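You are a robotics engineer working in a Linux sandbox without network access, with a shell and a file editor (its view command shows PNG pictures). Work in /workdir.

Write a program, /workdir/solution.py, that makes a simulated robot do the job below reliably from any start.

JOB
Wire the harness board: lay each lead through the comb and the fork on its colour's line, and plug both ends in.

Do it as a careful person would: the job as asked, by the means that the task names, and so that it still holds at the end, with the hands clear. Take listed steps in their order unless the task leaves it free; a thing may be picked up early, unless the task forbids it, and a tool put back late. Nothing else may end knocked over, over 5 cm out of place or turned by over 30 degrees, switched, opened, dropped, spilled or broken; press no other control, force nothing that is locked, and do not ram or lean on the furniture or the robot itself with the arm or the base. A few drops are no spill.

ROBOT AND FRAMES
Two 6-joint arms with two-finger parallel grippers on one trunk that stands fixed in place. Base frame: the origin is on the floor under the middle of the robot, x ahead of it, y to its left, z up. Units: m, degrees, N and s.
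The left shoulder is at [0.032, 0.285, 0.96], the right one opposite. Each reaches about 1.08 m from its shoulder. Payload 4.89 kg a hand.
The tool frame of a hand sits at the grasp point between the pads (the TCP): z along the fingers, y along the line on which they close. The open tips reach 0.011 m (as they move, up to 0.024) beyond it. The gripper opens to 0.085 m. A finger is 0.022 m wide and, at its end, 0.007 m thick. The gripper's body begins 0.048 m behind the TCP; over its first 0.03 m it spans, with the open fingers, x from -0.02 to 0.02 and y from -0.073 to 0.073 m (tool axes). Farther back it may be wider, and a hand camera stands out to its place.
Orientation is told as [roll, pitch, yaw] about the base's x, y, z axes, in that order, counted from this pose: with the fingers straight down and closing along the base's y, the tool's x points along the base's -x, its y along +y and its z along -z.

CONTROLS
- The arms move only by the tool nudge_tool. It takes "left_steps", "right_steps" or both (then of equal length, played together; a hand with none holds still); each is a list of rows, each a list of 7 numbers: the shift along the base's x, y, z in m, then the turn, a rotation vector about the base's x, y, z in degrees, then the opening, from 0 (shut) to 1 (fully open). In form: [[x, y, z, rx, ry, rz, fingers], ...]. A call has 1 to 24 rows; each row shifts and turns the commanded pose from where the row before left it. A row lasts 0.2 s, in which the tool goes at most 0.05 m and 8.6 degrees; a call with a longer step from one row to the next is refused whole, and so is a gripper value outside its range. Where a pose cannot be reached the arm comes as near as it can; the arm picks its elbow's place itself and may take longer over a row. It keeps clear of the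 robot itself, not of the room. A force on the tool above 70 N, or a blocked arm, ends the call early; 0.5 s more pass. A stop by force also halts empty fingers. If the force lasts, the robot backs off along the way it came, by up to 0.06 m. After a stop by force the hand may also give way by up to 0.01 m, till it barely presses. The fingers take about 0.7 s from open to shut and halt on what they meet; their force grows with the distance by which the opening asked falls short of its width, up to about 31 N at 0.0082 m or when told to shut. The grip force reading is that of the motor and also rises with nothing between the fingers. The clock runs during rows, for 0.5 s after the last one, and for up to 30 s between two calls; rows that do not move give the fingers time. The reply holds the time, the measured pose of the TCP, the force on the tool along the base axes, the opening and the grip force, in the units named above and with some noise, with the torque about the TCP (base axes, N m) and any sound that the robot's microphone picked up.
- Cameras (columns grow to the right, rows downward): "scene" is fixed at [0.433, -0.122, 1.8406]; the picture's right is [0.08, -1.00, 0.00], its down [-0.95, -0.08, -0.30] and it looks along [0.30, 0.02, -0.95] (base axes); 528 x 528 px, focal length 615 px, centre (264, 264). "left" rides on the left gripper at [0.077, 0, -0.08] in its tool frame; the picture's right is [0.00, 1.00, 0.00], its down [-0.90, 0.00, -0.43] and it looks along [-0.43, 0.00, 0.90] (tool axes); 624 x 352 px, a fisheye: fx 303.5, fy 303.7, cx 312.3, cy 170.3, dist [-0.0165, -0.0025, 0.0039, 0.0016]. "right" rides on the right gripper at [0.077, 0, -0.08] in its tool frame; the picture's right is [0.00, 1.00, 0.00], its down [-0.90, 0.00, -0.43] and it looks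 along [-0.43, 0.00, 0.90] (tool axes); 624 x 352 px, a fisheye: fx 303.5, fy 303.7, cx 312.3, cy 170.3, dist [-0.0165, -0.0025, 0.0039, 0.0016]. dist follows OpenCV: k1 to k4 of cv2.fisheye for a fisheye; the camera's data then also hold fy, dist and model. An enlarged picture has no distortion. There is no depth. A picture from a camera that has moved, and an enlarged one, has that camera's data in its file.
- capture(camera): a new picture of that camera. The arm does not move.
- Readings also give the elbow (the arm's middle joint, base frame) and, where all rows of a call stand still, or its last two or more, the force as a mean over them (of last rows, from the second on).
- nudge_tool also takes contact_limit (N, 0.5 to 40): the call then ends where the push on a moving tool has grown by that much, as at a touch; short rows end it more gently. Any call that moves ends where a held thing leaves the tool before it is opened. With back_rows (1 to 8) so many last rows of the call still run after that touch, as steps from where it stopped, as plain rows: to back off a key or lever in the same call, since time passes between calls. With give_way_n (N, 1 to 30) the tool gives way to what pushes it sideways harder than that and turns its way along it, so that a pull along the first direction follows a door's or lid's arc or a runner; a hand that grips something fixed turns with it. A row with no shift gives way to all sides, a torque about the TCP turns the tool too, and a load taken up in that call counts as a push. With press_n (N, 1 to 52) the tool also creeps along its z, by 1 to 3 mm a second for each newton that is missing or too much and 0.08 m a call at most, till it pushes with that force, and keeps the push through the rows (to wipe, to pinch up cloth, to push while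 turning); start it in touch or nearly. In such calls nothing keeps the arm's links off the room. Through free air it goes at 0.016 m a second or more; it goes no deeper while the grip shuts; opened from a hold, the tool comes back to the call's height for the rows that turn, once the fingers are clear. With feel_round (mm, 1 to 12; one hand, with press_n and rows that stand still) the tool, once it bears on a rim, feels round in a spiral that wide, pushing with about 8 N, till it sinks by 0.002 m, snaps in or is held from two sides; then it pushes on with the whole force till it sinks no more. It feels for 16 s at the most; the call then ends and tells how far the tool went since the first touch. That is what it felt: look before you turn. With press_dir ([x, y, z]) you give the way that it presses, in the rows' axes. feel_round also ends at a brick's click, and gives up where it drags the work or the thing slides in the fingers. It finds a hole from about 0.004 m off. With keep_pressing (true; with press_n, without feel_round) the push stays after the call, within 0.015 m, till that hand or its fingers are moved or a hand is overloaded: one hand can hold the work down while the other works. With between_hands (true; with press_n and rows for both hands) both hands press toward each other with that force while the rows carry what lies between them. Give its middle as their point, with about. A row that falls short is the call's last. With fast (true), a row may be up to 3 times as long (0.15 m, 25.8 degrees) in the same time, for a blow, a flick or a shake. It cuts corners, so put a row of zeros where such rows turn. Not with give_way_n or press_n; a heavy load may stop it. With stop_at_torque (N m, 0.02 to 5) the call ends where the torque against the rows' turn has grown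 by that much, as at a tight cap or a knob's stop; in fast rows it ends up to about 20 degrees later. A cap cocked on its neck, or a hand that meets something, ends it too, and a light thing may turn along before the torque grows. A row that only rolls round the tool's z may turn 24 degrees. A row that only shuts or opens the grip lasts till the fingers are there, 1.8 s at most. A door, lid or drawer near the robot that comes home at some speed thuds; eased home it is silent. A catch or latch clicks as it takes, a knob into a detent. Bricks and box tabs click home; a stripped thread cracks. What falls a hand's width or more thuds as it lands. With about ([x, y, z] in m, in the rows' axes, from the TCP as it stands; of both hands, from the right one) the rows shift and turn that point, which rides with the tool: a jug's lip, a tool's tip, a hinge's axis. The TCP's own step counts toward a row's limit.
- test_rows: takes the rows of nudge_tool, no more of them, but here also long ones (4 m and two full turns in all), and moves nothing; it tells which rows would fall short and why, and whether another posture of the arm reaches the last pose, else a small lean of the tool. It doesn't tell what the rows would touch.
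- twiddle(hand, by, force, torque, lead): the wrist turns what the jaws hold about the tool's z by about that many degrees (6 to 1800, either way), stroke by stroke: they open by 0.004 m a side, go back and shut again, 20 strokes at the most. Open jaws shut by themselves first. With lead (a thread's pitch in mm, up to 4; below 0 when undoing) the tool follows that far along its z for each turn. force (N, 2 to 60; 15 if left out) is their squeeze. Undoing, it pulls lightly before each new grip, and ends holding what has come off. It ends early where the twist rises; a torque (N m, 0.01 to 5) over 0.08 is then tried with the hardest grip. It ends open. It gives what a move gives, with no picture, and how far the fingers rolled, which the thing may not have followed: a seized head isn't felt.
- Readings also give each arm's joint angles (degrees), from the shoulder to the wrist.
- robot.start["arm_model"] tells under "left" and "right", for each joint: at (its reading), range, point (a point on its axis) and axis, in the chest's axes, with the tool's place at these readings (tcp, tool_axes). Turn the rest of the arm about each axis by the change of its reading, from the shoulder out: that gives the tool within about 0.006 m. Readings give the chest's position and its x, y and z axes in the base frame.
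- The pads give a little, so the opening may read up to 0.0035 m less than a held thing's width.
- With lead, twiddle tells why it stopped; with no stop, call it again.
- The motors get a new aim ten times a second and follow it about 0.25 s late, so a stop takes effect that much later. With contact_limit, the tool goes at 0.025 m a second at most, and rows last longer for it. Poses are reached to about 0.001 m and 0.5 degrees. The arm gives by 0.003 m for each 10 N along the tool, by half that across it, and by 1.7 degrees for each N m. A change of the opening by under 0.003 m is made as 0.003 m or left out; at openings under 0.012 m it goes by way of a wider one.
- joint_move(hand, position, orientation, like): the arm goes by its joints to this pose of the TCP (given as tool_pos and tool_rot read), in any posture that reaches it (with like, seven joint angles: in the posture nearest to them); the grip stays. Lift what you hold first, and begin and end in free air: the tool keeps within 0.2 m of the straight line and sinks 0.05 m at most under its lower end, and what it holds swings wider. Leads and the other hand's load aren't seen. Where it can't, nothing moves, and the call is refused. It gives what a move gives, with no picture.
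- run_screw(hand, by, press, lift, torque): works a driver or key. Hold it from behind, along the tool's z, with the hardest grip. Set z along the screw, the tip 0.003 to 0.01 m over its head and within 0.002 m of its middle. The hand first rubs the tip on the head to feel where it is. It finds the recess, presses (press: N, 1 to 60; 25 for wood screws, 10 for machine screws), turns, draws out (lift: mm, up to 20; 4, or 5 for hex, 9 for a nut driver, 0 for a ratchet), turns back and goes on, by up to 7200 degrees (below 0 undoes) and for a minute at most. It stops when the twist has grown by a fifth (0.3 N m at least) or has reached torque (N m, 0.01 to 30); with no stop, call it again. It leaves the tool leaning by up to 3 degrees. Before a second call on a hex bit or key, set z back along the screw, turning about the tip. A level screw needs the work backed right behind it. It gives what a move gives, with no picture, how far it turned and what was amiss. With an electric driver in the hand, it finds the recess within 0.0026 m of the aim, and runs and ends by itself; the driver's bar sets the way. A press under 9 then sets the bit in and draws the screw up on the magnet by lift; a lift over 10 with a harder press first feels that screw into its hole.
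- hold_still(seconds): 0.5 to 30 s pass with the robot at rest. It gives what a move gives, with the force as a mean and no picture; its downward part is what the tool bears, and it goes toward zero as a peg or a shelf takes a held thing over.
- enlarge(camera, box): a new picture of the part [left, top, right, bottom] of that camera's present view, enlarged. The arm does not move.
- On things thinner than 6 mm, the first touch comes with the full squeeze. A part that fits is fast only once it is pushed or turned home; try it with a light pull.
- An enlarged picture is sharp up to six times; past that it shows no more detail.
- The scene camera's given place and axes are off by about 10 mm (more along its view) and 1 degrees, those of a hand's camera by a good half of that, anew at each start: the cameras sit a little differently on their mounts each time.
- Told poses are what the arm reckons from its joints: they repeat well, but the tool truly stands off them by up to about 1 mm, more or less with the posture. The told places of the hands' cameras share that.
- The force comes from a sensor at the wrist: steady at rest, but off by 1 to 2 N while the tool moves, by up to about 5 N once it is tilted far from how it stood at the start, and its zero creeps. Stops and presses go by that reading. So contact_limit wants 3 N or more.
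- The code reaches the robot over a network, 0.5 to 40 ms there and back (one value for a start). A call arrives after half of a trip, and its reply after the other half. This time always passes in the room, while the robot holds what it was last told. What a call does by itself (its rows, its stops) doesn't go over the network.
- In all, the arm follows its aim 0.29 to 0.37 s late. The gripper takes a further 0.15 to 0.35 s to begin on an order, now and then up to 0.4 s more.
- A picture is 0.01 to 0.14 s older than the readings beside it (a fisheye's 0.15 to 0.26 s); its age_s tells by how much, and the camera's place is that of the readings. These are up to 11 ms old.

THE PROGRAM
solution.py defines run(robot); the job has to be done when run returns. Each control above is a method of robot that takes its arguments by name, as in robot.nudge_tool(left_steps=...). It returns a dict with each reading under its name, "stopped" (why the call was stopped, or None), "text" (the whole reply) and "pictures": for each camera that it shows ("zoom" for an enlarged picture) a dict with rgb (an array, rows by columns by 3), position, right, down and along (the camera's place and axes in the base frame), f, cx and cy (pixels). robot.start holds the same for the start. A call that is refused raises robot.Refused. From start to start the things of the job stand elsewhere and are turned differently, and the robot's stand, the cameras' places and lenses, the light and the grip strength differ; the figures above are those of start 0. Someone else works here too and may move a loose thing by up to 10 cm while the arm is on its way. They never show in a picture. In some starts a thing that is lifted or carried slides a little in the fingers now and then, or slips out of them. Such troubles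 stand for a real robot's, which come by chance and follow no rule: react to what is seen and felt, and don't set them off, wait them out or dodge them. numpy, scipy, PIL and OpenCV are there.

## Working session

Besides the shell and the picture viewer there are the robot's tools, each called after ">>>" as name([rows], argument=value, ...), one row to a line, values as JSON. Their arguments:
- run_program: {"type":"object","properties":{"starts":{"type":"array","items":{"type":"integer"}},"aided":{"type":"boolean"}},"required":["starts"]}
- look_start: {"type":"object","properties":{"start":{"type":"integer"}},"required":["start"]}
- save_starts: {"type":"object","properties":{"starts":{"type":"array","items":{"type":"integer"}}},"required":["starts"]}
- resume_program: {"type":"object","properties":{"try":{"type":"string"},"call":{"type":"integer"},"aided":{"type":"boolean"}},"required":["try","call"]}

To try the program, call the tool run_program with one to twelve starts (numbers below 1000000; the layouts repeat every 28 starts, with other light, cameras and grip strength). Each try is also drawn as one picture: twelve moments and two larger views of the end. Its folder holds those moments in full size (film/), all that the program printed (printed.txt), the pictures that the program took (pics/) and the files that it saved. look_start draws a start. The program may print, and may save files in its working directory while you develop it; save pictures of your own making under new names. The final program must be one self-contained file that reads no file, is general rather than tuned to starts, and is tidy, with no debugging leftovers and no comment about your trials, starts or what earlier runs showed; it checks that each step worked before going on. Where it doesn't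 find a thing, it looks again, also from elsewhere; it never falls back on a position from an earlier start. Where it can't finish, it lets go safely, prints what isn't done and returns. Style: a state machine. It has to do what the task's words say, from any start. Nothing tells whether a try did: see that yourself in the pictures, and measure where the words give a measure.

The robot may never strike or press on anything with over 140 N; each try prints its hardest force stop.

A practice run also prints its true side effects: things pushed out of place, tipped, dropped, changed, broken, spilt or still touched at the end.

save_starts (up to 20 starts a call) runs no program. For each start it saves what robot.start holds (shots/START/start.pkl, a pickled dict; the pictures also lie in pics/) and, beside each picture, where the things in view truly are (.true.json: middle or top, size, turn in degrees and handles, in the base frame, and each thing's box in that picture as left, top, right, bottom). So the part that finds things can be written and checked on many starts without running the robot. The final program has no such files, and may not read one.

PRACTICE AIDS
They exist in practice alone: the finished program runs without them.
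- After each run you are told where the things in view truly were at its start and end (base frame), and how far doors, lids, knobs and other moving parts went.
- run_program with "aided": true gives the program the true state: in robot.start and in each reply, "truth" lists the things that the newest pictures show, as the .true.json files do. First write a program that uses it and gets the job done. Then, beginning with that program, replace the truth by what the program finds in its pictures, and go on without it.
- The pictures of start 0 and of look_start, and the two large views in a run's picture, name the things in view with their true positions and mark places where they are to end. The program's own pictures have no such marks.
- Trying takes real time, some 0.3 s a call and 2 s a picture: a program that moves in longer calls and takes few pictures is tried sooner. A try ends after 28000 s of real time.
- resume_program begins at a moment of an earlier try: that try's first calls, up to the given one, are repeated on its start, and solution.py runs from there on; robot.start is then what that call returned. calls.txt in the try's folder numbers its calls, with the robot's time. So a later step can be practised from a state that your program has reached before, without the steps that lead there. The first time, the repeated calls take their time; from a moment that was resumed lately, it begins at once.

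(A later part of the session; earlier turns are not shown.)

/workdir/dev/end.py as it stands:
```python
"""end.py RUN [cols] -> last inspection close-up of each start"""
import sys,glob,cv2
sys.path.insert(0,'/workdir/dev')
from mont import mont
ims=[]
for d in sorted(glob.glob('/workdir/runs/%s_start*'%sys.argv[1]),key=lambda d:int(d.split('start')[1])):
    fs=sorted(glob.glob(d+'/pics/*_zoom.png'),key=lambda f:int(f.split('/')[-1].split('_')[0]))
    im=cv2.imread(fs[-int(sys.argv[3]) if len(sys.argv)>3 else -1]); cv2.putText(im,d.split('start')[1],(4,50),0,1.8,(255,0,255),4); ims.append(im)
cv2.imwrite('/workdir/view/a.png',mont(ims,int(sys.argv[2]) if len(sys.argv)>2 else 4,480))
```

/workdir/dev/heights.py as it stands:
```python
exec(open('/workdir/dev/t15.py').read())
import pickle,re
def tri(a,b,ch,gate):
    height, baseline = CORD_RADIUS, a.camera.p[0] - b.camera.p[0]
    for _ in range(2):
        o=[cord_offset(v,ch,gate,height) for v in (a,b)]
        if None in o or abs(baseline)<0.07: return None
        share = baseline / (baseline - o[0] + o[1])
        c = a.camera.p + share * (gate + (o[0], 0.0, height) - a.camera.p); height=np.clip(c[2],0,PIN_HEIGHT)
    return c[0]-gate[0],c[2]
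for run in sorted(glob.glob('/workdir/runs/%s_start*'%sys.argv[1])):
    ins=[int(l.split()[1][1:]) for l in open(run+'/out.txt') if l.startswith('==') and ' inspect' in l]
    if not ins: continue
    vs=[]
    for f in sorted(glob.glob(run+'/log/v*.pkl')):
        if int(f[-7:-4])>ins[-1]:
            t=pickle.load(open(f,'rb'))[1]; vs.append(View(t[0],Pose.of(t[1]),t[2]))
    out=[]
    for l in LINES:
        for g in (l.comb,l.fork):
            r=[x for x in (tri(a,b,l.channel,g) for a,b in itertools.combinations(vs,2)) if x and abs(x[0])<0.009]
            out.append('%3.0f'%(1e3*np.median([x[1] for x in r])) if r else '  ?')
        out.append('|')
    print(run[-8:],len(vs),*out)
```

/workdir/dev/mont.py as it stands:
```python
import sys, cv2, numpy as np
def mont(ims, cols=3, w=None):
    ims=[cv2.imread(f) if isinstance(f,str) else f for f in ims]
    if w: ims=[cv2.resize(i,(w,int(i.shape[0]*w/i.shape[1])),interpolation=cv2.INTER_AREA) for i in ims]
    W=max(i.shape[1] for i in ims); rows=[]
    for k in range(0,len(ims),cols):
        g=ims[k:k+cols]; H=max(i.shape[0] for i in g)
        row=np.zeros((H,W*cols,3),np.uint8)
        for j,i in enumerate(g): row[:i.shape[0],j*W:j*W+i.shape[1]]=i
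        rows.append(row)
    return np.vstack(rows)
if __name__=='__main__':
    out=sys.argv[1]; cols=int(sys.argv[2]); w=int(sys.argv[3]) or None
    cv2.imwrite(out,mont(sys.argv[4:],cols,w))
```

```bash
cd /workdir; cp -r src dev/src_058; grep -H 'UNEXP\|fell short\|TEXT' runs/058*/out.txt | cut -c1-220; python3 dev/end.py 058 4; python3 dev/heights.py 058; for s in 126 132 133 163; do echo "## $s"; grep -B7 -A12 '^!! [a-z]*:' runs/058_start$s/out.txt | cut -c1-190; done
```

```text
start126 2  -1  -4 |   9  -2 |  -1  -7 |   7   0 |
start127 2   4  -0 |  14   1 |   1  -1 |   3   2 |
start128 2   2   1 |  12  -1 |   3   0 |   9   2 |
start129 2   8  -2 |  12  -1 |   4  -2 |   9   3 |
start130 2   4  -0 |   3  -1 |   0   1 |   1   1 |
start131 2  10  -1 |  10   3 |   3  -1 |  -1   0 |
start132 2   1   0 |  14   0 |   4  -1 |   4   2 |
start133 2   1   2 |  13  -0 |   4   0 |  11   1 |
start134 2   4  18 |  -0   6 |   3   8 |  12  -2 |
start162 2   2  -2 |  -1  -2 |   6  -2 |   5   1 |
start163 2   4   5 |  14   2 |   3   2 |  11  -2 |
start164 2   2   0 |  11  -1 |   1   1 |   8   1 |
## 126
== n213 t275 relocate blue
       mv n214 r [ 181.8 -162.8   37.5] err [ 0.2 -0.7 -0.1] F [-0.4  0.  -0.2] gap 31.6
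     n215 stopped in row 6 (right hand): the force on the tool changed by as much as was asked; the  | None
       mv n215 r [ 182.7 -161.7   23.8] err [-1.1  0.2  4.1] F [-0.7 -0.7  1.2] gap 32.0
       mv n216 r [ 182.8 -161.9   24.6] err [ 0.1 -0.2  0.8] F [-0.7 -0.8  2.2] gap 26.0
     n217 stopped in row 5 (right hand): the held thing left the tool; the commanded pose is now the | None
       mv n217 r [ 136.  -147.7   37.8] err [-0.1  0.4 -0.4] F [-0.4 -0.3  0.4] gap 0.0
!! blue: a plug has slipped out of the fingers
== n217 t284 recover blue
       mv n218 l [175.2 406.1  91.7] err [-0. -0.  0.] F [-0.2  0.2 -0.2] gap 24.8
       mv n219 l [175.1 406.1  91.8] err [-0.1  0.   0.1] F [-0.4  0.2  0.8] gap 24.8
       mv n220 l [175.1 406.1 116.7] err [-0.  -0.1 -0.1] F [-0.7 -0.1  0.1] gap 24.8
       mv n221 r [ 134.2 -148.4   49.7] err [-0.1 -0.9  0.2] F [-0.6 -0.5 -0. ] gap 0.0
       mv n222 r [ 134.2 -148.4   49.9] err [-0.  -0.   0.2] F [-0.5 -0.2 -0.2] gap 24.8
       mv n223 r [ 131.  -147.7   84.8] err [ 0.1  0.7 -0.2] F [-0.8 -0.5 -0.3] gap 24.8
== n223 t290 survey blue
       mv n224 l [-399.6  498.7  299.5] err [-1.  -0.6  0.3] F [ 0.2 -0.   1. ] gap 39.9 r [-398.9 -499.7  298.8] err [ 0.1  1.  -0.4] F [-0.1  0.1 -0.1] gap 39.9
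   bench {'blue': ([[174, 412, 93], [138, -146, -96]], 0.0)} chart [251.  -34.5   4.7] []
== n233 t294 look blue
       mv n234 l [173.8 412.5  80.6] err [-0.1  0.7  0.6] F [-0.8  0.6  0.2] gap 24.8 r [ 138.5 -146.2   80.1] err [0.7 0.2 0.1] F [-0.2  0.3  0. ] gap 24.8
## 132
       mv n41 r [-149.9 -306.5   58.2] err [-0.2  0.2 -0.2] F [ 0.3  0.3 -0.7] gap 18.1 l [-128.6  171.5   58.2] err [-0.  -0.3  0.1] F [ 0.2  0.4 -0.5] gap 18.1
== n41 t48 carry green
     best_plug_fit n42 [  0.6   3.6 -17.8  -0.2   0.1  -0.1] share 1.00
     best_plug_fit n43 [ -0.4   4.4 -18.4  -0.6  -0.    0.1] share 1.00
       mv n44 l [-89.4 166.6 146.9] err [ 0.3 -0.1 -0.9] F [-0.2  0.7  0.1] gap 18.1 r [-110.6 -302.2  148.1] err [-0.3 -0.6 -0.2] F [-0.3  0.2 -0.5] gap 18.1
     n45 stopped in row 14 (left hand): the held thing left the tool; the commanded pose is now the | None
       mv n45 l [-60.2 213.6  38.3] err [0.5 0.2 0.5] F [-0.2 -0.1  1.7] gap 0.0 r [  27.  -182.2  265.5] err [ 0.9 -0.6 -0.1] F [ 0.6 -0.1 -0.4] gap 18.1
!! green: a plug has slipped out of the fingers
== n45 t57 recover green
       mv n46 l [-60.3 214.   50.6] err [-0.   0.4  0.3] F [ 0.1  0.1 -0.1] gap 0.0
       mv n47 l [-60.3 214.1  50.7] err [0.  0.1 0.1] F [ 0.2  0.4 -0.2] gap 24.8
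       mv n48 l [-60.2 213.9  84.7] err [ 0.2 -0.2 -0.3] F [0.  0.4 0. ] gap 24.8
== n48 t60 lay_out green
       mv n49 l [-398.4  399.7  297. ] err [-0.  -0.7 -1. ] F [ 0.5 -0.  -0.1] gap 40.0
       mv n50 r [  25.5 -175.4  319.9] err [ 0.  -0.3  0.1] F [ 0.1 -0.1 -1.1] gap 18.1
       mv n51 r [   8.5 -134.2  370.3] err [-0.5 -0.3 -0.2] F [ 1.3 -0.  -0.5] gap 18.1
       mv n52 r [-56.9  32.2 573.1] err [0.1 0.4 0.2] F [ 0.9  0.2 -1.1] gap 18.1
       mv n54 r [ -45.7 -370.2  562.6] err [ 0.8 -1.3  0.6] F [ 0.3  0.5 -0.4] gap 18.1
       mv n57 r [-129.7   27.2   33.6] err [-2.1 -0.   0.3] F [ 0.6 -0.7 -0.3] gap 18.1
       mv n58 r [-127.4   27.8   29.8] err [0.2 0.6 0.5] F [ 0.4 -0.4  0.1] gap 18.1
## 133
== n108 t137 carry yellow
     best_plug_fit n109 [  0.2   3.7 -18.5  -0.7   0.1  -0.2] share 1.00
     best_plug_fit n110 [ -1.    3.7 -17.9  -1.    0.1   0.1] share 1.00
       mv n111 l [ 58.7 286.  148.7] err [ 0.3 -0.4  0.2] F [ 0.9  0.6 -0.8] gap 17.9 r [  53.5 -258.2  147.7] err [ 0.4 -0.7 -0.1] F [ 0.4 -0.5 -0.5] gap 17.9
       mv n112 l [-20.2 213.8  38.7] err [0.  0.8 0.2] F [ 0.1 -0.2  0.3] gap 17.9 r [  12.  -240.   323.3] err [-0.3 -0.1 -0.5] F [ 0.3 -1.  -0.7] gap 17.9
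== n112 t147 plug_junction yellow
     best_plug_fit n113 [  0.   -0.8 -25.8   9.   -0.6   0.1] share 1.00
!! yellow: the plug has slid too far in the fingers
== n113 t147 recover yellow
       mv n114 l [-127.9  213.5  129.9] err [ 0.1 -0.3 -0.1] F [ 0.9  0.4 -0.4] gap 17.9 r [-127.5 -240.3  323.1] err [ 0.5 -0.3 -0.2] F [ 0.7 -1.2 -0. ] gap 17.9
       mv n115 l [-127.7  207.2   36.2] err [-0.1 -0.  -0. ] F [0.5 0.4 0.5] gap 17.9
     n116 stopped in row 6 (left hand): the force on the tool changed by as much as was asked; the c | None
       mv n116 l [-127.8  205.    20.5] err [-0.   0.3  1.6] F [0.6 0.2 1.1] gap 17.9
       mv n117 l [-127.8  205.    20.5] err [0. 0. 0.] F [0.4 0.4 0.7] gap 41.7
       mv n118 l [-127.4  209.3   84.7] err [ 0.2  0.4 -0.3] F [-0.4  0.   0. ] gap 41.7
       mv n119 r [-129.4 -251.2   28.2] err [-0.1  0.6 -0.6] F [ 0.1 -0.3  0.5] gap 17.9
     n120 stopped in row 6 (right hand): the force on the tool changed by as much as was asked; the  | None
       mv n120 r [-129.4 -252.    12.9] err [-0.1  0.1  1.6] F [-0.3  0.1  0.8] gap 17.9
       mv n121 r [-129.4 -252.    12.9] err [0. 0. 0.] F [-0.3  0.   0.6] gap 35.6
       mv n122 r [-129.2 -251.3   84.8] err [ 0.2  0.3 -0.2] F [-0.1 -0.3 -0.3] gap 35.6
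## 163
       mv n31 l [-146.3  265.8   57.9] err [-0.1  0.  -0.3] F [-0.  -0.2 -0.5] gap 18.0 r [-145.1 -214.2   58.6] err [-0.  -0.5 -0.2] F [-0.1  0.6 -0.4] gap 18.0
== n31 t32 carry green
     best_plug_fit n32 [ -0.9   3.9 -17.8  -1.    0.    0.1] share 1.00
     best_plug_fit n33 [ -0.    4.7 -18.7   0.3   0.2  -0.2] share 1.00
       mv n34 l [-103.4  260.4  147.4] err [-0.2  0.6 -0.2] F [-0.2  0.1 -0.2] gap 18.0 r [-101.8 -208.3  148.5] err [-0.1  0.1 -0.2] F [-0.5  0.3 -0.4] gap 18.0
     n35 stopped in row 12 (left hand): the held thing left the tool; the commanded pose is now the | None
       mv n35 l [-59.2 212.7  38.5] err [-0.1  0.   0.9] F [ 0.5 -0.  -0. ] gap 0.0 r [  26.9 -182.1  265.4] err [ 0.4 -0.7 -0.6] F [ 1.  -0.  -0.3] gap 18.0
!! green: a plug has slipped out of the fingers
== n35 t40 recover green
       mv n36 l [-59.8 212.4  49.9] err [-0.7 -0.2 -0.6] F [ 0.2 -0.  -0.3] gap 0.0
       mv n37 l [-59.7 212.4  50. ] err [ 0.1 -0.   0.1] F [ 0.   0.2 -0.3] gap 24.8
       mv n38 l [-59.1 212.2  85.5] err [0.5 0.3 0.5] F [-0.  -0.1 -0.3] gap 24.8
== n38 t44 lay_out green
       mv n39 l [-396.5  499.6  298. ] err [ 0.1 -0.6 -0.2] F [ 0.4 -0.3 -0.1] gap 40.0
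       mv n40 r [  25.4 -175.4  320.1] err [ 0.2 -0.1  0.1] F [ 0.5  0.1 -0.5] gap 18.0
       mv n41 r [   8.9 -132.9  370.5] err [-0.7  0.3  0.5] F [ 0.   0.7 -0.5] gap 18.0
       mv n42 r [-54.1  36.3 569.2] err [-0.2  0.4 -0.2] F [ 0.   0.2 -0.4] gap 18.0
       mv n44 r [ -46.6 -369.8  560.5] err [-0.3 -1.2 -1.2] F [-0.3  0.7 -0.3] gap 18.0
       mv n47 r [-128.2   28.1   34.1] err [-0.1  0.6  0.4] F [ 0.1  0.2 -0. ] gap 18.0
       mv n48 r [-128.2   27.5   29.6] err [-0.1 -0.  -0.1] F [-0.3  0.2 -0. ] gap 18.0
```

View /workdir/view/a.png

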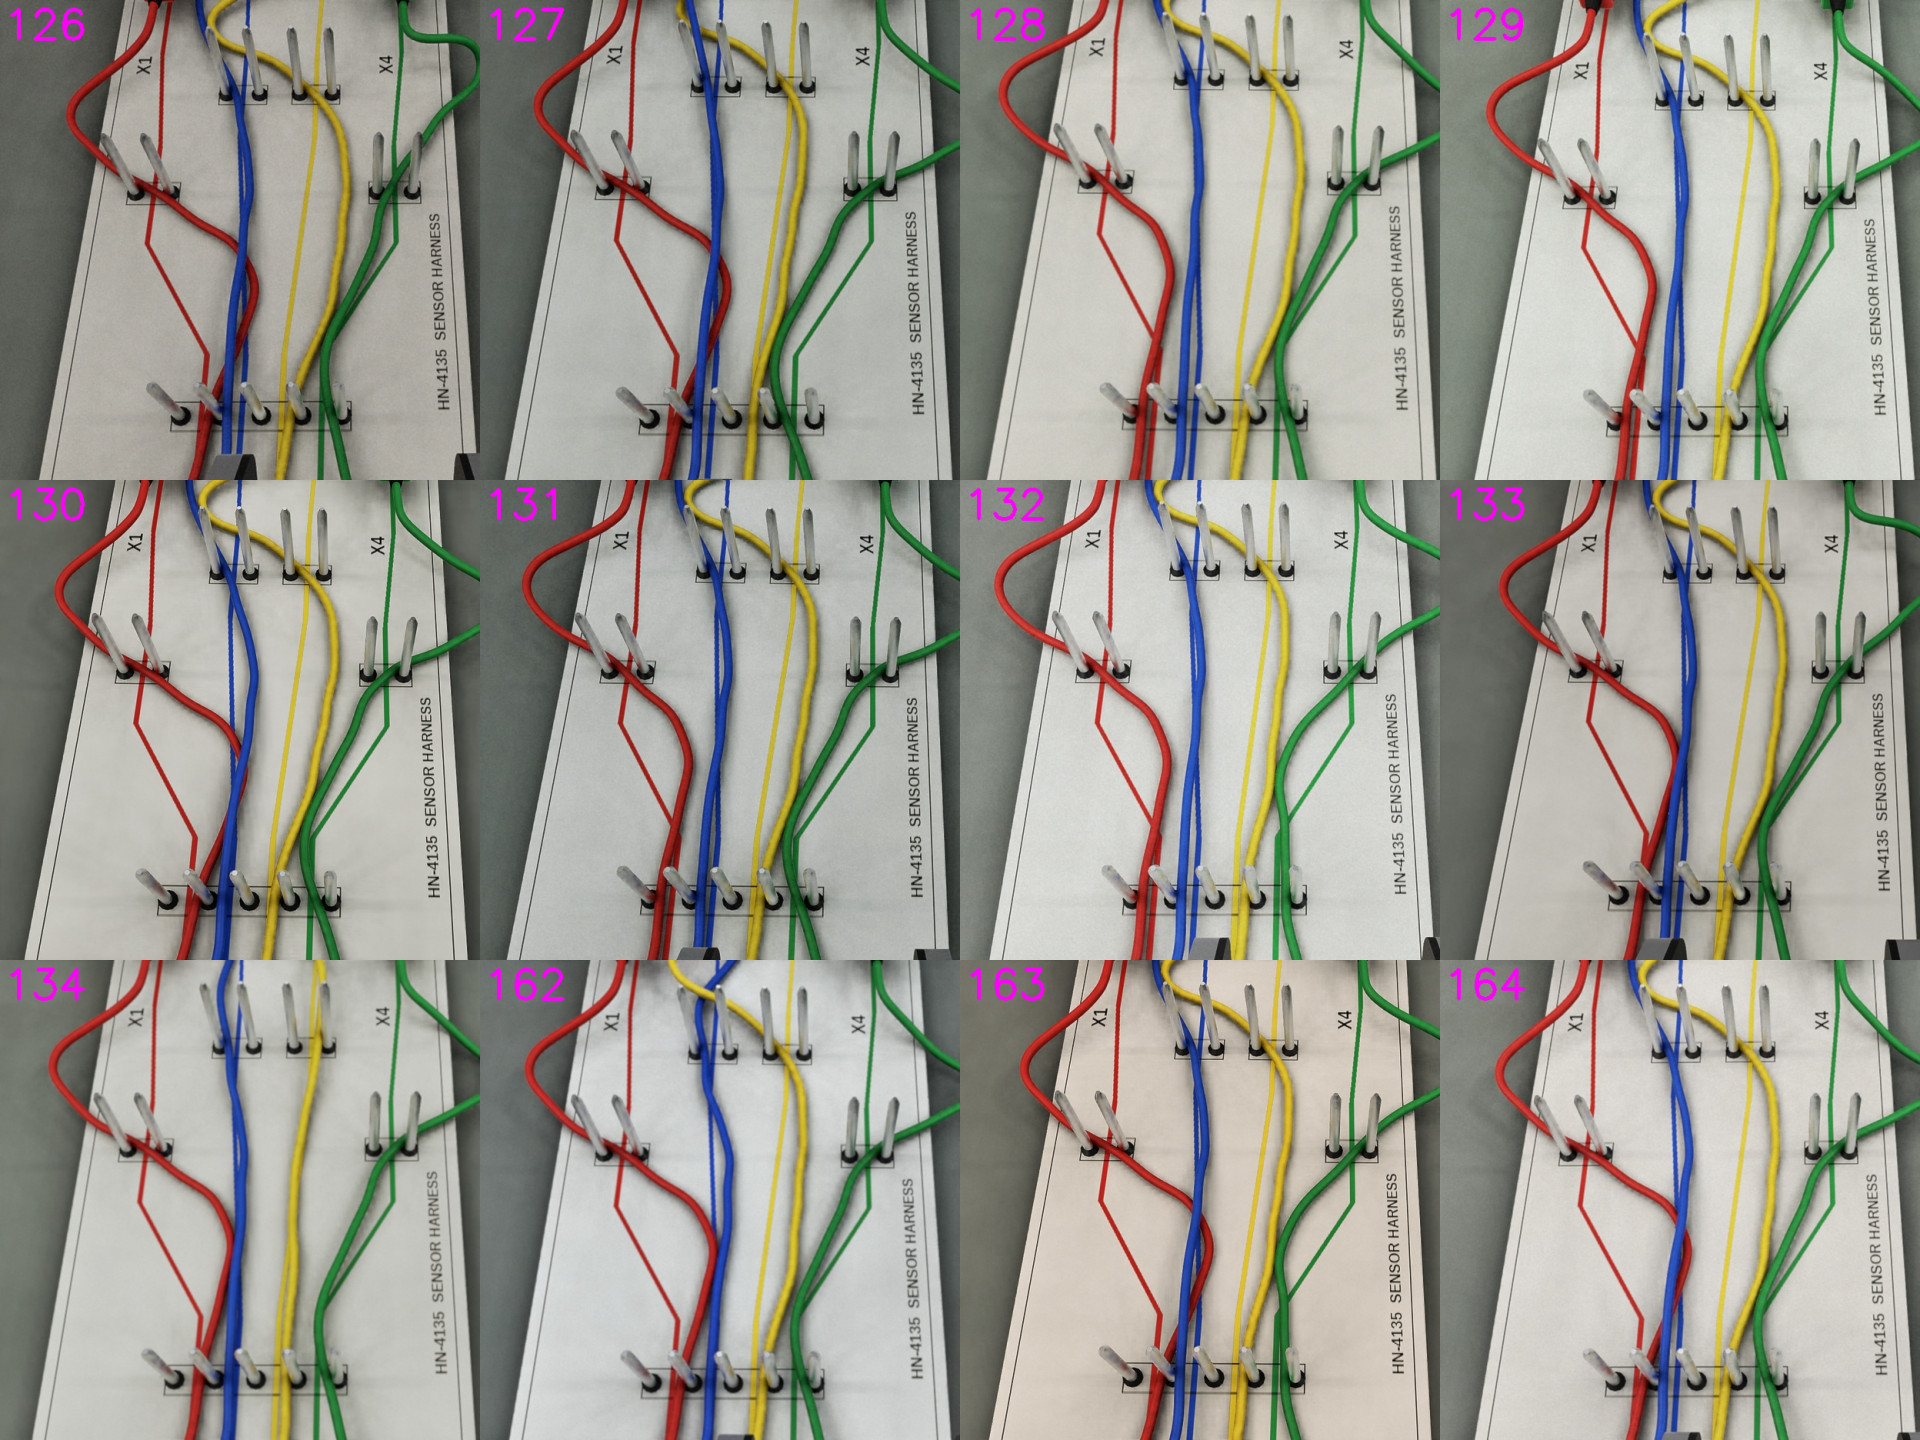

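```bash
cd /workdir; sed -i 's/^LAY_HEIGHTS = .*/LAY_HEIGHTS = [mm(60, -4), mm(48, -12)]/' src/f_machine.py; bash dev/mk.sh "ABORT=14" "TMAX=950"
```

```text
(no output)
```

>>> run_program(starts=[3,31,227,255,283,229,257,285,135,137,138,139])

```text
start 3: the program ran to its end; ended at 768 s after 512 calls; force stops 0; side effects: none; picture: runs/059_start3/film.png
truly, at the start (base frame, m): sensor lead middle [1.022, 0.003, 0.745]; lead plug middle [1.082, 0.236, 0.747], turned -10.0 degrees; lead plug middle [0.979, -0.231, 0.747], turned -176.0 degrees; sensor lead middle [1.013, -0.065, 0.743]; lead plug middle [1.008, 0.214, 0.747], turned -7.0 degrees; lead plug middle [1.016, -0.342, 0.747], turned 162.0 degrees; sensor lead middle [0.963, -0.082, 0.743]; lead plug middle [0.953, 0.2, 0.747], turned 2.0 degrees; lead plug middle [0.973, -0.364, 0.747], turned -178.0 degrees; sensor lead middle [0.719, -0.122, 0.743]; lead plug middle [0.724, 0.123, 0.747], turned -1.0 degrees; lead plug middle [0.713, -0.366, 0.747], turned 179.0 degrees
truly, at the end (base frame, m): sensor lead middle [0.892, -0.037, 0.76]; lead plug middle [0.888, 0.192, 0.772], turned 179.0 degrees; lead plug middle [0.896, -0.227, 0.771], turned 180.0 degrees; sensor lead middle [0.841, -0.077, 0.758]; lead plug middle [0.851, -0.302, 0.771], turned -180.0 degrees; lead plug middle [0.848, 0.192, 0.772], turned 0.0 degrees; sensor lead middle [0.818, -0.075, 0.758]; lead plug middle [0.808, 0.192, 0.772], turned 0.0 degrees; lead plug middle [0.805, -0.302, 0.771], turned 180.0 degrees; sensor lead middle [0.767, -0.032, 0.758]; lead plug middle [0.768, 0.192, 0.772], turned 1.0 degrees; lead plug middle [0.76, -0.227, 0.771], turned -180.0 degrees
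red: the cord has not come out of the chart's foot
All four leads are wired.

start 31: the program ran to its end; ended at 798 s after 510 calls; force stops 0; side effects: none; picture: runs/059_start31/film.png
truly, at the start (base frame, m): sensor lead middle [1.022, 0.003, 0.745]; lead plug middle [1.082, 0.236, 0.747], turned -10.0 degrees; lead plug middle [0.979, -0.231, 0.747], turned -176.0 degrees; sensor lead middle [1.013, -0.065, 0.743]; lead plug middle [1.008, 0.214, 0.747], turned -7.0 degrees; lead plug middle [1.016, -0.342, 0.747], turned 162.0 degrees; sensor lead middle [0.963, -0.082, 0.743]; lead plug middle [0.953, 0.2, 0.747], turned 2.0 degrees; lead plug middle [0.973, -0.364, 0.747], turned -178.0 degrees; sensor lead middle [0.719, -0.122, 0.743]; lead plug middle [0.724, 0.123, 0.747], turned -1.0 degrees; lead plug middle [0.713, -0.366, 0.747], turned 179.0 degrees
truly, at the end (base frame, m): sensor lead middle [0.891, -0.034, 0.762]; lead plug middle [0.888, 0.192, 0.771], turned -1.0 degrees; lead plug middle [0.896, -0.227, 0.771], turned 179.0 degrees; sensor lead middle [0.844, -0.077, 0.758]; lead plug middle [0.851, -0.302, 0.771], turned -180.0 degrees; lead plug middle [0.848, 0.192, 0.771], turned -1.0 degrees; sensor lead middle [0.818, -0.075, 0.758]; lead plug middle [0.808, 0.192, 0.771], turned 0.0 degrees; lead plug middle [0.805, -0.302, 0.771], turned 179.0 degrees; sensor lead middle [0.766, -0.033, 0.758]; lead plug middle [0.768, 0.192, 0.771], turned 0.0 degrees; lead plug middle [0.76, -0.227, 0.771], turned -180.0 degrees
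red: the cord has not come out of the chart's foot
red: something is in the fingers' way
All four leads are wired.
The wiring chart is not back in its place.

start 227: the program ran to its end; ended at 915 s after 596 calls; force stops 1, the hardest at 80 N; side effects: none; picture: runs/059_start227/film.png
truly, at the start (base frame, m): sensor lead middle [1.022, 0.003, 0.745]; lead plug middle [1.082, 0.236, 0.747], turned -10.0 degrees; lead plug middle [0.979, -0.231, 0.747], turned -176.0 degrees; sensor lead middle [1.013, -0.065, 0.743]; lead plug middle [1.008, 0.214, 0.747], turned -7.0 degrees; lead plug middle [1.016, -0.342, 0.747], turned 162.0 degrees; sensor lead middle [0.963, -0.082, 0.743]; lead plug middle [0.953, 0.2, 0.747], turned 2.0 degrees; lead plug middle [0.973, -0.364, 0.747], turned -178.0 degrees; sensor lead middle [0.719, -0.122, 0.743]; lead plug middle [0.724, 0.123, 0.747], turned -1.0 degrees; lead plug middle [0.713, -0.366, 0.747], turned 179.0 degrees
truly, at the end (base frame, m): sensor lead middle [0.89, -0.037, 0.764]; lead plug middle [0.885, 0.188, 0.772], turned -10.0 degrees; lead plug middle [0.896, -0.227, 0.772], turned 180.0 degrees; sensor lead middle [0.842, -0.077, 0.759]; lead plug middle [0.851, -0.302, 0.772], turned -180.0 degrees; lead plug middle [0.848, 0.192, 0.772], turned 0.0 degrees; sensor lead middle [0.818, -0.075, 0.758]; lead plug middle [0.808, 0.192, 0.772], turned 0.0 degrees; lead plug middle [0.805, -0.302, 0.772], turned 180.0 degrees; sensor lead middle [0.766, -0.033, 0.758]; lead plug middle [0.768, 0.192, 0.772], turned 0.0 degrees; lead plug middle [0.76, -0.227, 0.772], turned -180.0 degrees
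red: the right hand fell short
red: the cord has not come out of the chart's foot
red: the cord has come out of a slot
All four leads are wired.

start 255: the program ran to its end; ended at 923 s after 577 calls; force stops 0; side effects: none; picture: runs/059_start255/film.png
truly, at the start (base frame, m): sensor lead middle [1.022, 0.003, 0.745]; lead plug middle [1.082, 0.236, 0.747], turned -10.0 degrees; lead plug middle [0.979, -0.231, 0.747], turned -176.0 degrees; sensor lead middle [1.013, -0.065, 0.743]; lead plug middle [1.008, 0.214, 0.747], turned -7.0 degrees; lead plug middle [1.016, -0.342, 0.747], turned 162.0 degrees; sensor lead middle [0.963, -0.082, 0.743]; lead plug middle [0.953, 0.2, 0.747], turned 2.0 degrees; lead plug middle [0.973, -0.364, 0.747], turned -178.0 degrees; sensor lead middle [0.719, -0.122, 0.743]; lead plug middle [0.724, 0.123, 0.747], turned -1.0 degrees; lead plug middle [0.713, -0.366, 0.747], turned 179.0 degrees
truly, at the end (base frame, m): sensor lead middle [0.89, -0.035, 0.761]; lead plug middle [0.888, 0.192, 0.772], turned 180.0 degrees; lead plug middle [0.896, -0.227, 0.772], turned 180.0 degrees; sensor lead middle [0.855, -0.075, 0.758]; lead plug middle [0.851, -0.302, 0.772], turned 180.0 degrees; lead plug middle [0.848, 0.192, 0.772], turned 0.0 degrees; sensor lead middle [0.817, -0.074, 0.758]; lead plug middle [0.808, 0.192, 0.772], turned 0.0 degrees; lead plug middle [0.805, -0.302, 0.772], turned 180.0 degrees; sensor lead middle [0.765, -0.034, 0.758]; lead plug middle [0.768, 0.192, 0.772], turned 0.0 degrees; lead plug middle [0.76, -0.227, 0.771], turned -180.0 degrees
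red: the cord has not come out of the chart's foot
All four leads are wired.

start 283: the program ran to its end; ended at 941 s after 601 calls; force stops 1, the hardest at 80 N; side effects: none; picture: runs/059_start283/film.png
truly, at the start (base frame, m): sensor lead middle [1.022, 0.003, 0.745]; lead plug middle [1.082, 0.236, 0.747], turned -10.0 degrees; lead plug middle [0.979, -0.231, 0.747], turned -176.0 degrees; sensor lead middle [1.013, -0.065, 0.743]; lead plug middle [1.008, 0.214, 0.747], turned -7.0 degrees; lead plug middle [1.016, -0.342, 0.747], turned 162.0 degrees; sensor lead middle [0.963, -0.082, 0.743]; lead plug middle [0.953, 0.2, 0.747], turned 2.0 degrees; lead plug middle [0.973, -0.364, 0.747], turned -178.0 degrees; sensor lead middle [0.719, -0.122, 0.743]; lead plug middle [0.724, 0.123, 0.747], turned -1.0 degrees; lead plug middle [0.713, -0.366, 0.747], turned 179.0 degrees
truly, at the end (base frame, m): sensor lead middle [0.891, -0.035, 0.761]; lead plug middle [0.888, 0.192, 0.772], turned -1.0 degrees; lead plug middle [0.896, -0.227, 0.771], turned 180.0 degrees; sensor lead middle [0.847, -0.079, 0.759]; lead plug middle [0.85, -0.302, 0.772], turned -178.0 degrees; lead plug middle [0.848, 0.192, 0.771], turned 0.0 degrees; sensor lead middle [0.817, -0.074, 0.758]; lead plug middle [0.808, 0.191, 0.771], turned 0.0 degrees; lead plug middle [0.805, -0.302, 0.771], turned 180.0 degrees; sensor lead middle [0.765, -0.034, 0.759]; lead plug middle [0.768, 0.192, 0.772], turned 1.0 degrees; lead plug middle [0.76, -0.227, 0.771], turned -180.0 degrees
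green: the plug has slid too far in the fingers
red: the right hand fell short
red: the cord has not come out of the chart's foot
All four leads are wired.

start 229: the program ran to its end; ended at 510 s after 345 calls; force stops 0; side effects: none; picture: runs/059_start229/film.png
truly, at the start (base frame, m): sensor lead middle [0.943, -0.073, 0.743]; lead plug middle [0.942, 0.171, 0.747], turned 0.0 degrees; lead plug middle [0.944, -0.318, 0.747], turned -180.0 degrees; sensor lead middle [1.002, -0.056, 0.745]; lead plug middle [0.98, 0.225, 0.747], turned 5.0 degrees; lead plug middle [1.028, -0.335, 0.748], turned 178.0 degrees; sensor lead middle [0.898, 0.051, 0.743]; lead plug middle [0.878, 0.333, 0.747], turned 4.0 degrees; lead plug middle [0.918, -0.23, 0.747], turned -176.0 degrees; sensor lead middle [0.652, 0.053, 0.743]; lead plug middle [0.653, 0.298, 0.747], turned 0.0 degrees; lead plug middle [0.651, -0.191, 0.747], turned 180.0 degrees
truly, at the end (base frame, m): sensor lead middle [0.829, -0.029, 0.759]; lead plug middle [0.838, 0.191, 0.771], turned -1.0 degrees; lead plug middle [0.846, -0.227, 0.771], turned 179.0 degrees; sensor lead middle [0.798, -0.075, 0.766]; lead plug middle [0.798, 0.192, 0.771], turned 0.0 degrees; lead plug middle [0.801, -0.302, 0.771], turned -179.0 degrees; sensor lead middle [0.768, -0.075, 0.758]; lead plug middle [0.758, 0.192, 0.771], turned 0.0 degrees; lead plug middle [0.755, -0.302, 0.771], turned 180.0 degrees; sensor lead middle [0.715, -0.034, 0.758]; lead plug middle [0.718, 0.192, 0.771], turned 1.0 degrees; lead plug middle [0.71, -0.227, 0.771], turned -180.0 degrees
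All four leads are wired.

start 257: the program ran to its end; ended at 483 s after 337 calls; force stops 0; side effects: none; picture: runs/059_start257/film.png
truly, at the start (base frame, m): sensor lead middle [0.943, -0.073, 0.743]; lead plug middle [0.942, 0.171, 0.747], turned 0.0 degrees; lead plug middle [0.944, -0.318, 0.747], turned -180.0 degrees; sensor lead middle [1.002, -0.056, 0.745]; lead plug middle [0.98, 0.225, 0.747], turned 5.0 degrees; lead plug middle [1.028, -0.335, 0.748], turned 178.0 degrees; sensor lead middle [0.898, 0.051, 0.743]; lead plug middle [0.878, 0.333, 0.747], turned 4.0 degrees; lead plug middle [0.918, -0.23, 0.747], turned -176.0 degrees; sensor lead middle [0.652, 0.053, 0.743]; lead plug middle [0.653, 0.298, 0.747], turned 0.0 degrees; lead plug middle [0.651, -0.191, 0.747], turned 180.0 degrees
truly, at the end (base frame, m): sensor lead middle [0.829, -0.029, 0.759]; lead plug middle [0.838, 0.192, 0.771], turned -1.0 degrees; lead plug middle [0.846, -0.227, 0.772], turned 179.0 degrees; sensor lead middle [0.802, -0.074, 0.758]; lead plug middle [0.798, 0.192, 0.772], turned 0.0 degrees; lead plug middle [0.801, -0.302, 0.771], turned 180.0 degrees; sensor lead middle [0.768, -0.075, 0.758]; lead plug middle [0.758, 0.192, 0.771], turned 1.0 degrees; lead plug middle [0.755, -0.302, 0.771], turned 179.0 degrees; sensor lead middle [0.716, -0.032, 0.759]; lead plug middle [0.718, 0.192, 0.772], turned 0.0 degrees; lead plug middle [0.71, -0.227, 0.771], turned 180.0 degrees
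All four leads are wired.

start 285: the program ran to its end; ended at 521 s after 346 calls; force stops 0; side effects: none; picture: runs/059_start285/film.png
truly, at the start (base frame, m): sensor lead middle [0.943, -0.073, 0.743]; lead plug middle [0.942, 0.171, 0.747], turned 0.0 degrees; lead plug middle [0.944, -0.318, 0.747], turned -180.0 degrees; sensor lead middle [1.002, -0.056, 0.745]; lead plug middle [0.98, 0.225, 0.747], turned 5.0 degrees; lead plug middle [1.028, -0.335, 0.748], turned 178.0 degrees; sensor lead middle [0.898, 0.051, 0.743]; lead plug middle [0.878, 0.333, 0.747], turned 4.0 degrees; lead plug middle [0.918, -0.23, 0.747], turned -176.0 degrees; sensor lead middle [0.652, 0.053, 0.743]; lead plug middle [0.653, 0.298, 0.747], turned 0.0 degrees; lead plug middle [0.651, -0.191, 0.747], turned 180.0 degrees
truly, at the end (base frame, m): sensor lead middle [0.829, -0.029, 0.759]; lead plug middle [0.838, 0.192, 0.772], turned 0.0 degrees; lead plug middle [0.846, -0.227, 0.772], turned 180.0 degrees; sensor lead middle [0.788, -0.076, 0.759]; lead plug middle [0.798, 0.192, 0.772], turned 0.0 degrees; lead plug middle [0.801, -0.302, 0.772], turned -180.0 degrees; sensor lead middle [0.767, -0.075, 0.758]; lead plug middle [0.758, 0.192, 0.772], turned 0.0 degrees; lead plug middle [0.755, -0.302, 0.772], turned 179.0 degrees; sensor lead middle [0.716, -0.033, 0.758]; lead plug middle [0.718, 0.192, 0.772], turned 0.0 degrees; lead plug middle [0.71, -0.227, 0.772], turned 180.0 degrees
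All four leads are wired.

start 135: the program ran to its end; ended at 377 s after 269 calls; force stops 0; side effects: none; picture: runs/059_start135/film.png
truly, at the start (base frame, m): sensor lead middle [0.957, -0.103, 0.743]; lead plug middle [0.948, 0.141, 0.747], turned 2.0 degrees; lead plug middle [0.965, -0.348, 0.747], turned -178.0 degrees; sensor lead middle [0.972, 0.008, 0.743]; lead plug middle [0.966, 0.29, 0.747], turned 1.0 degrees; lead plug middle [0.976, -0.274, 0.747], turned -179.0 degrees; sensor lead middle [0.911, -0.073, 0.743]; lead plug middle [0.911, 0.209, 0.747], turned 0.0 degrees; lead plug middle [0.911, -0.355, 0.747], turned 180.0 degrees; sensor lead middle [0.633, 0.026, 0.743]; lead plug middle [0.631, 0.271, 0.747], turned 0.0 degrees; lead plug middle [0.633, -0.218, 0.747], turned -180.0 degrees
truly, at the end (base frame, m): sensor lead middle [0.829, 0.021, 0.759]; lead plug middle [0.838, 0.242, 0.771], turned -1.0 degrees; lead plug middle [0.846, -0.177, 0.771], turned 179.0 degrees; sensor lead middle [0.796, -0.028, 0.76]; lead plug middle [0.798, 0.242, 0.771], turned 0.0 degrees; lead plug middle [0.801, -0.252, 0.772], turned -179.0 degrees; sensor lead middle [0.768, -0.025, 0.757]; lead plug middle [0.758, 0.241, 0.771], turned 0.0 degrees; lead plug middle [0.755, -0.252, 0.771], turned 179.0 degrees; sensor lead middle [0.716, 0.017, 0.758]; lead plug middle [0.718, 0.242, 0.771], turned 1.0 degrees; lead plug middle [0.71, -0.177, 0.771], turned 180.0 degrees
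All four leads are wired.

start 137: the program ran to its end; ended at 631 s after 432 calls; force stops 0; side effects: none; picture: runs/059_start137/film.png
truly, at the start (base frame, m): sensor lead middle [0.959, -0.159, 0.745]; lead plug middle [0.942, 0.082, 0.747], turned -10.0 degrees; lead plug middle [0.996, -0.4, 0.747], turned -179.0 degrees; sensor lead middle [0.99, -0.113, 0.745]; lead plug middle [1.034, 0.158, 0.747], turned 2.0 degrees; lead plug middle [0.929, -0.382, 0.747], turned 179.0 degrees; sensor lead middle [0.972, -0.045, 0.743]; lead plug middle [0.99, 0.236, 0.747], turned -3.0 degrees; lead plug middle [0.966, -0.325, 0.747], turned -179.0 degrees; sensor lead middle [0.716, 0.054, 0.743]; lead plug middle [0.715, 0.298, 0.747], turned 0.0 degrees; lead plug middle [0.717, -0.191, 0.747], turned -180.0 degrees
truly, at the end (base frame, m): sensor lead middle [0.882, -0.029, 0.764]; lead plug middle [0.888, 0.192, 0.772], turned -1.0 degrees; lead plug middle [0.896, -0.227, 0.772], turned 179.0 degrees; sensor lead middle [0.844, -0.078, 0.759]; lead plug middle [0.848, 0.192, 0.772], turned 0.0 degrees; lead plug middle [0.851, -0.302, 0.772], turned 179.0 degrees; sensor lead middle [0.814, -0.083, 0.761]; lead plug middle [0.808, 0.192, 0.772], turned 0.0 degrees; lead plug middle [0.805, -0.302, 0.771], turned -180.0 degrees; sensor lead middle [0.771, -0.031, 0.759]; lead plug middle [0.768, 0.192, 0.772], turned 0.0 degrees; lead plug middle [0.76, -0.227, 0.773], turned 179.0 degrees
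yellow: the cord has come out of a slot
All four leads are wired.

start 138: the program ran to its end; ended at 416 s after 294 calls; force stops 0; side effects: none; picture: runs/059_start138/film.png
truly, at the start (base frame, m): sensor lead middle [0.98, 0.158, 0.744]; lead plug middle [1.033, 0.396, 0.747], turned -10.0 degrees; lead plug middle [0.931, -0.081, 0.747], turned 169.0 degrees; sensor lead middle [1.026, 0.149, 0.743]; lead plug middle [0.962, 0.421, 0.747], turned 6.0 degrees; lead plug middle [1.081, -0.127, 0.747], turned -168.0 degrees; sensor lead middle [0.911, 0.054, 0.743]; lead plug middle [0.915, 0.336, 0.747], turned -1.0 degrees; lead plug middle [0.905, -0.228, 0.747], turned 179.0 degrees; sensor lead middle [0.652, 0.009, 0.743]; lead plug middle [0.637, 0.253, 0.747], turned 3.0 degrees; lead plug middle [0.665, -0.235, 0.747], turned -177.0 degrees
truly, at the end (base frame, m): sensor lead middle [0.837, 0.117, 0.759]; lead plug middle [0.838, 0.342, 0.771], turned 0.0 degrees; lead plug middle [0.846, -0.077, 0.771], turned 180.0 degrees; sensor lead middle [0.797, 0.071, 0.759]; lead plug middle [0.798, 0.342, 0.771], turned 0.0 degrees; lead plug middle [0.8, -0.152, 0.772], turned -178.0 degrees; sensor lead middle [0.767, 0.075, 0.758]; lead plug middle [0.758, 0.342, 0.771], turned 0.0 degrees; lead plug middle [0.755, -0.152, 0.771], turned 179.0 degrees; sensor lead middle [0.715, 0.117, 0.758]; lead plug middle [0.718, 0.342, 0.771], turned 0.0 degrees; lead plug middle [0.71, -0.077, 0.771], turned -180.0 degrees
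All four leads are wired.

start 139: the program ran to its end; ended at 399 s after 274 calls; force stops 0; side effects: none; picture: runs/059_start139/film.png
truly, at the start (base frame, m): sensor lead middle [0.943, 0.0, 0.743]; lead plug middle [0.943, 0.244, 0.747], turned 0.0 degrees; lead plug middle [0.943, -0.245, 0.747], turned 180.0 degrees; sensor lead middle [0.997, 0.067, 0.743]; lead plug middle [0.991, 0.349, 0.747], turned 1.0 degrees; lead plug middle [1.002, -0.215, 0.747], turned -179.0 degrees; sensor lead middle [0.908, -0.061, 0.743]; lead plug middle [0.886, 0.22, 0.747], turned 4.0 degrees; lead plug middle [0.928, -0.342, 0.747], turned -176.0 degrees; sensor lead middle [0.653, 0.095, 0.743]; lead plug middle [0.674, 0.338, 0.747], turned -5.0 degrees; lead plug middle [0.632, -0.149, 0.747], turned 175.0 degrees
truly, at the end (base frame, m): sensor lead middle [0.829, 0.021, 0.759]; lead plug middle [0.838, 0.241, 0.771], turned 0.0 degrees; lead plug middle [0.846, -0.177, 0.772], turned 179.0 degrees; sensor lead middle [0.796, -0.025, 0.758]; lead plug middle [0.798, 0.241, 0.771], turned 0.0 degrees; lead plug middle [0.801, -0.252, 0.771], turned -179.0 degrees; sensor lead middle [0.767, -0.025, 0.758]; lead plug middle [0.758, 0.242, 0.771], turned 0.0 degrees; lead plug middle [0.755, -0.252, 0.771], turned 179.0 degrees; sensor lead middle [0.716, 0.017, 0.758]; lead plug middle [0.718, 0.242, 0.771], turned 0.0 degrees; lead plug middle [0.71, -0.177, 0.771], turned 180.0 degrees
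All four leads are wired.
```

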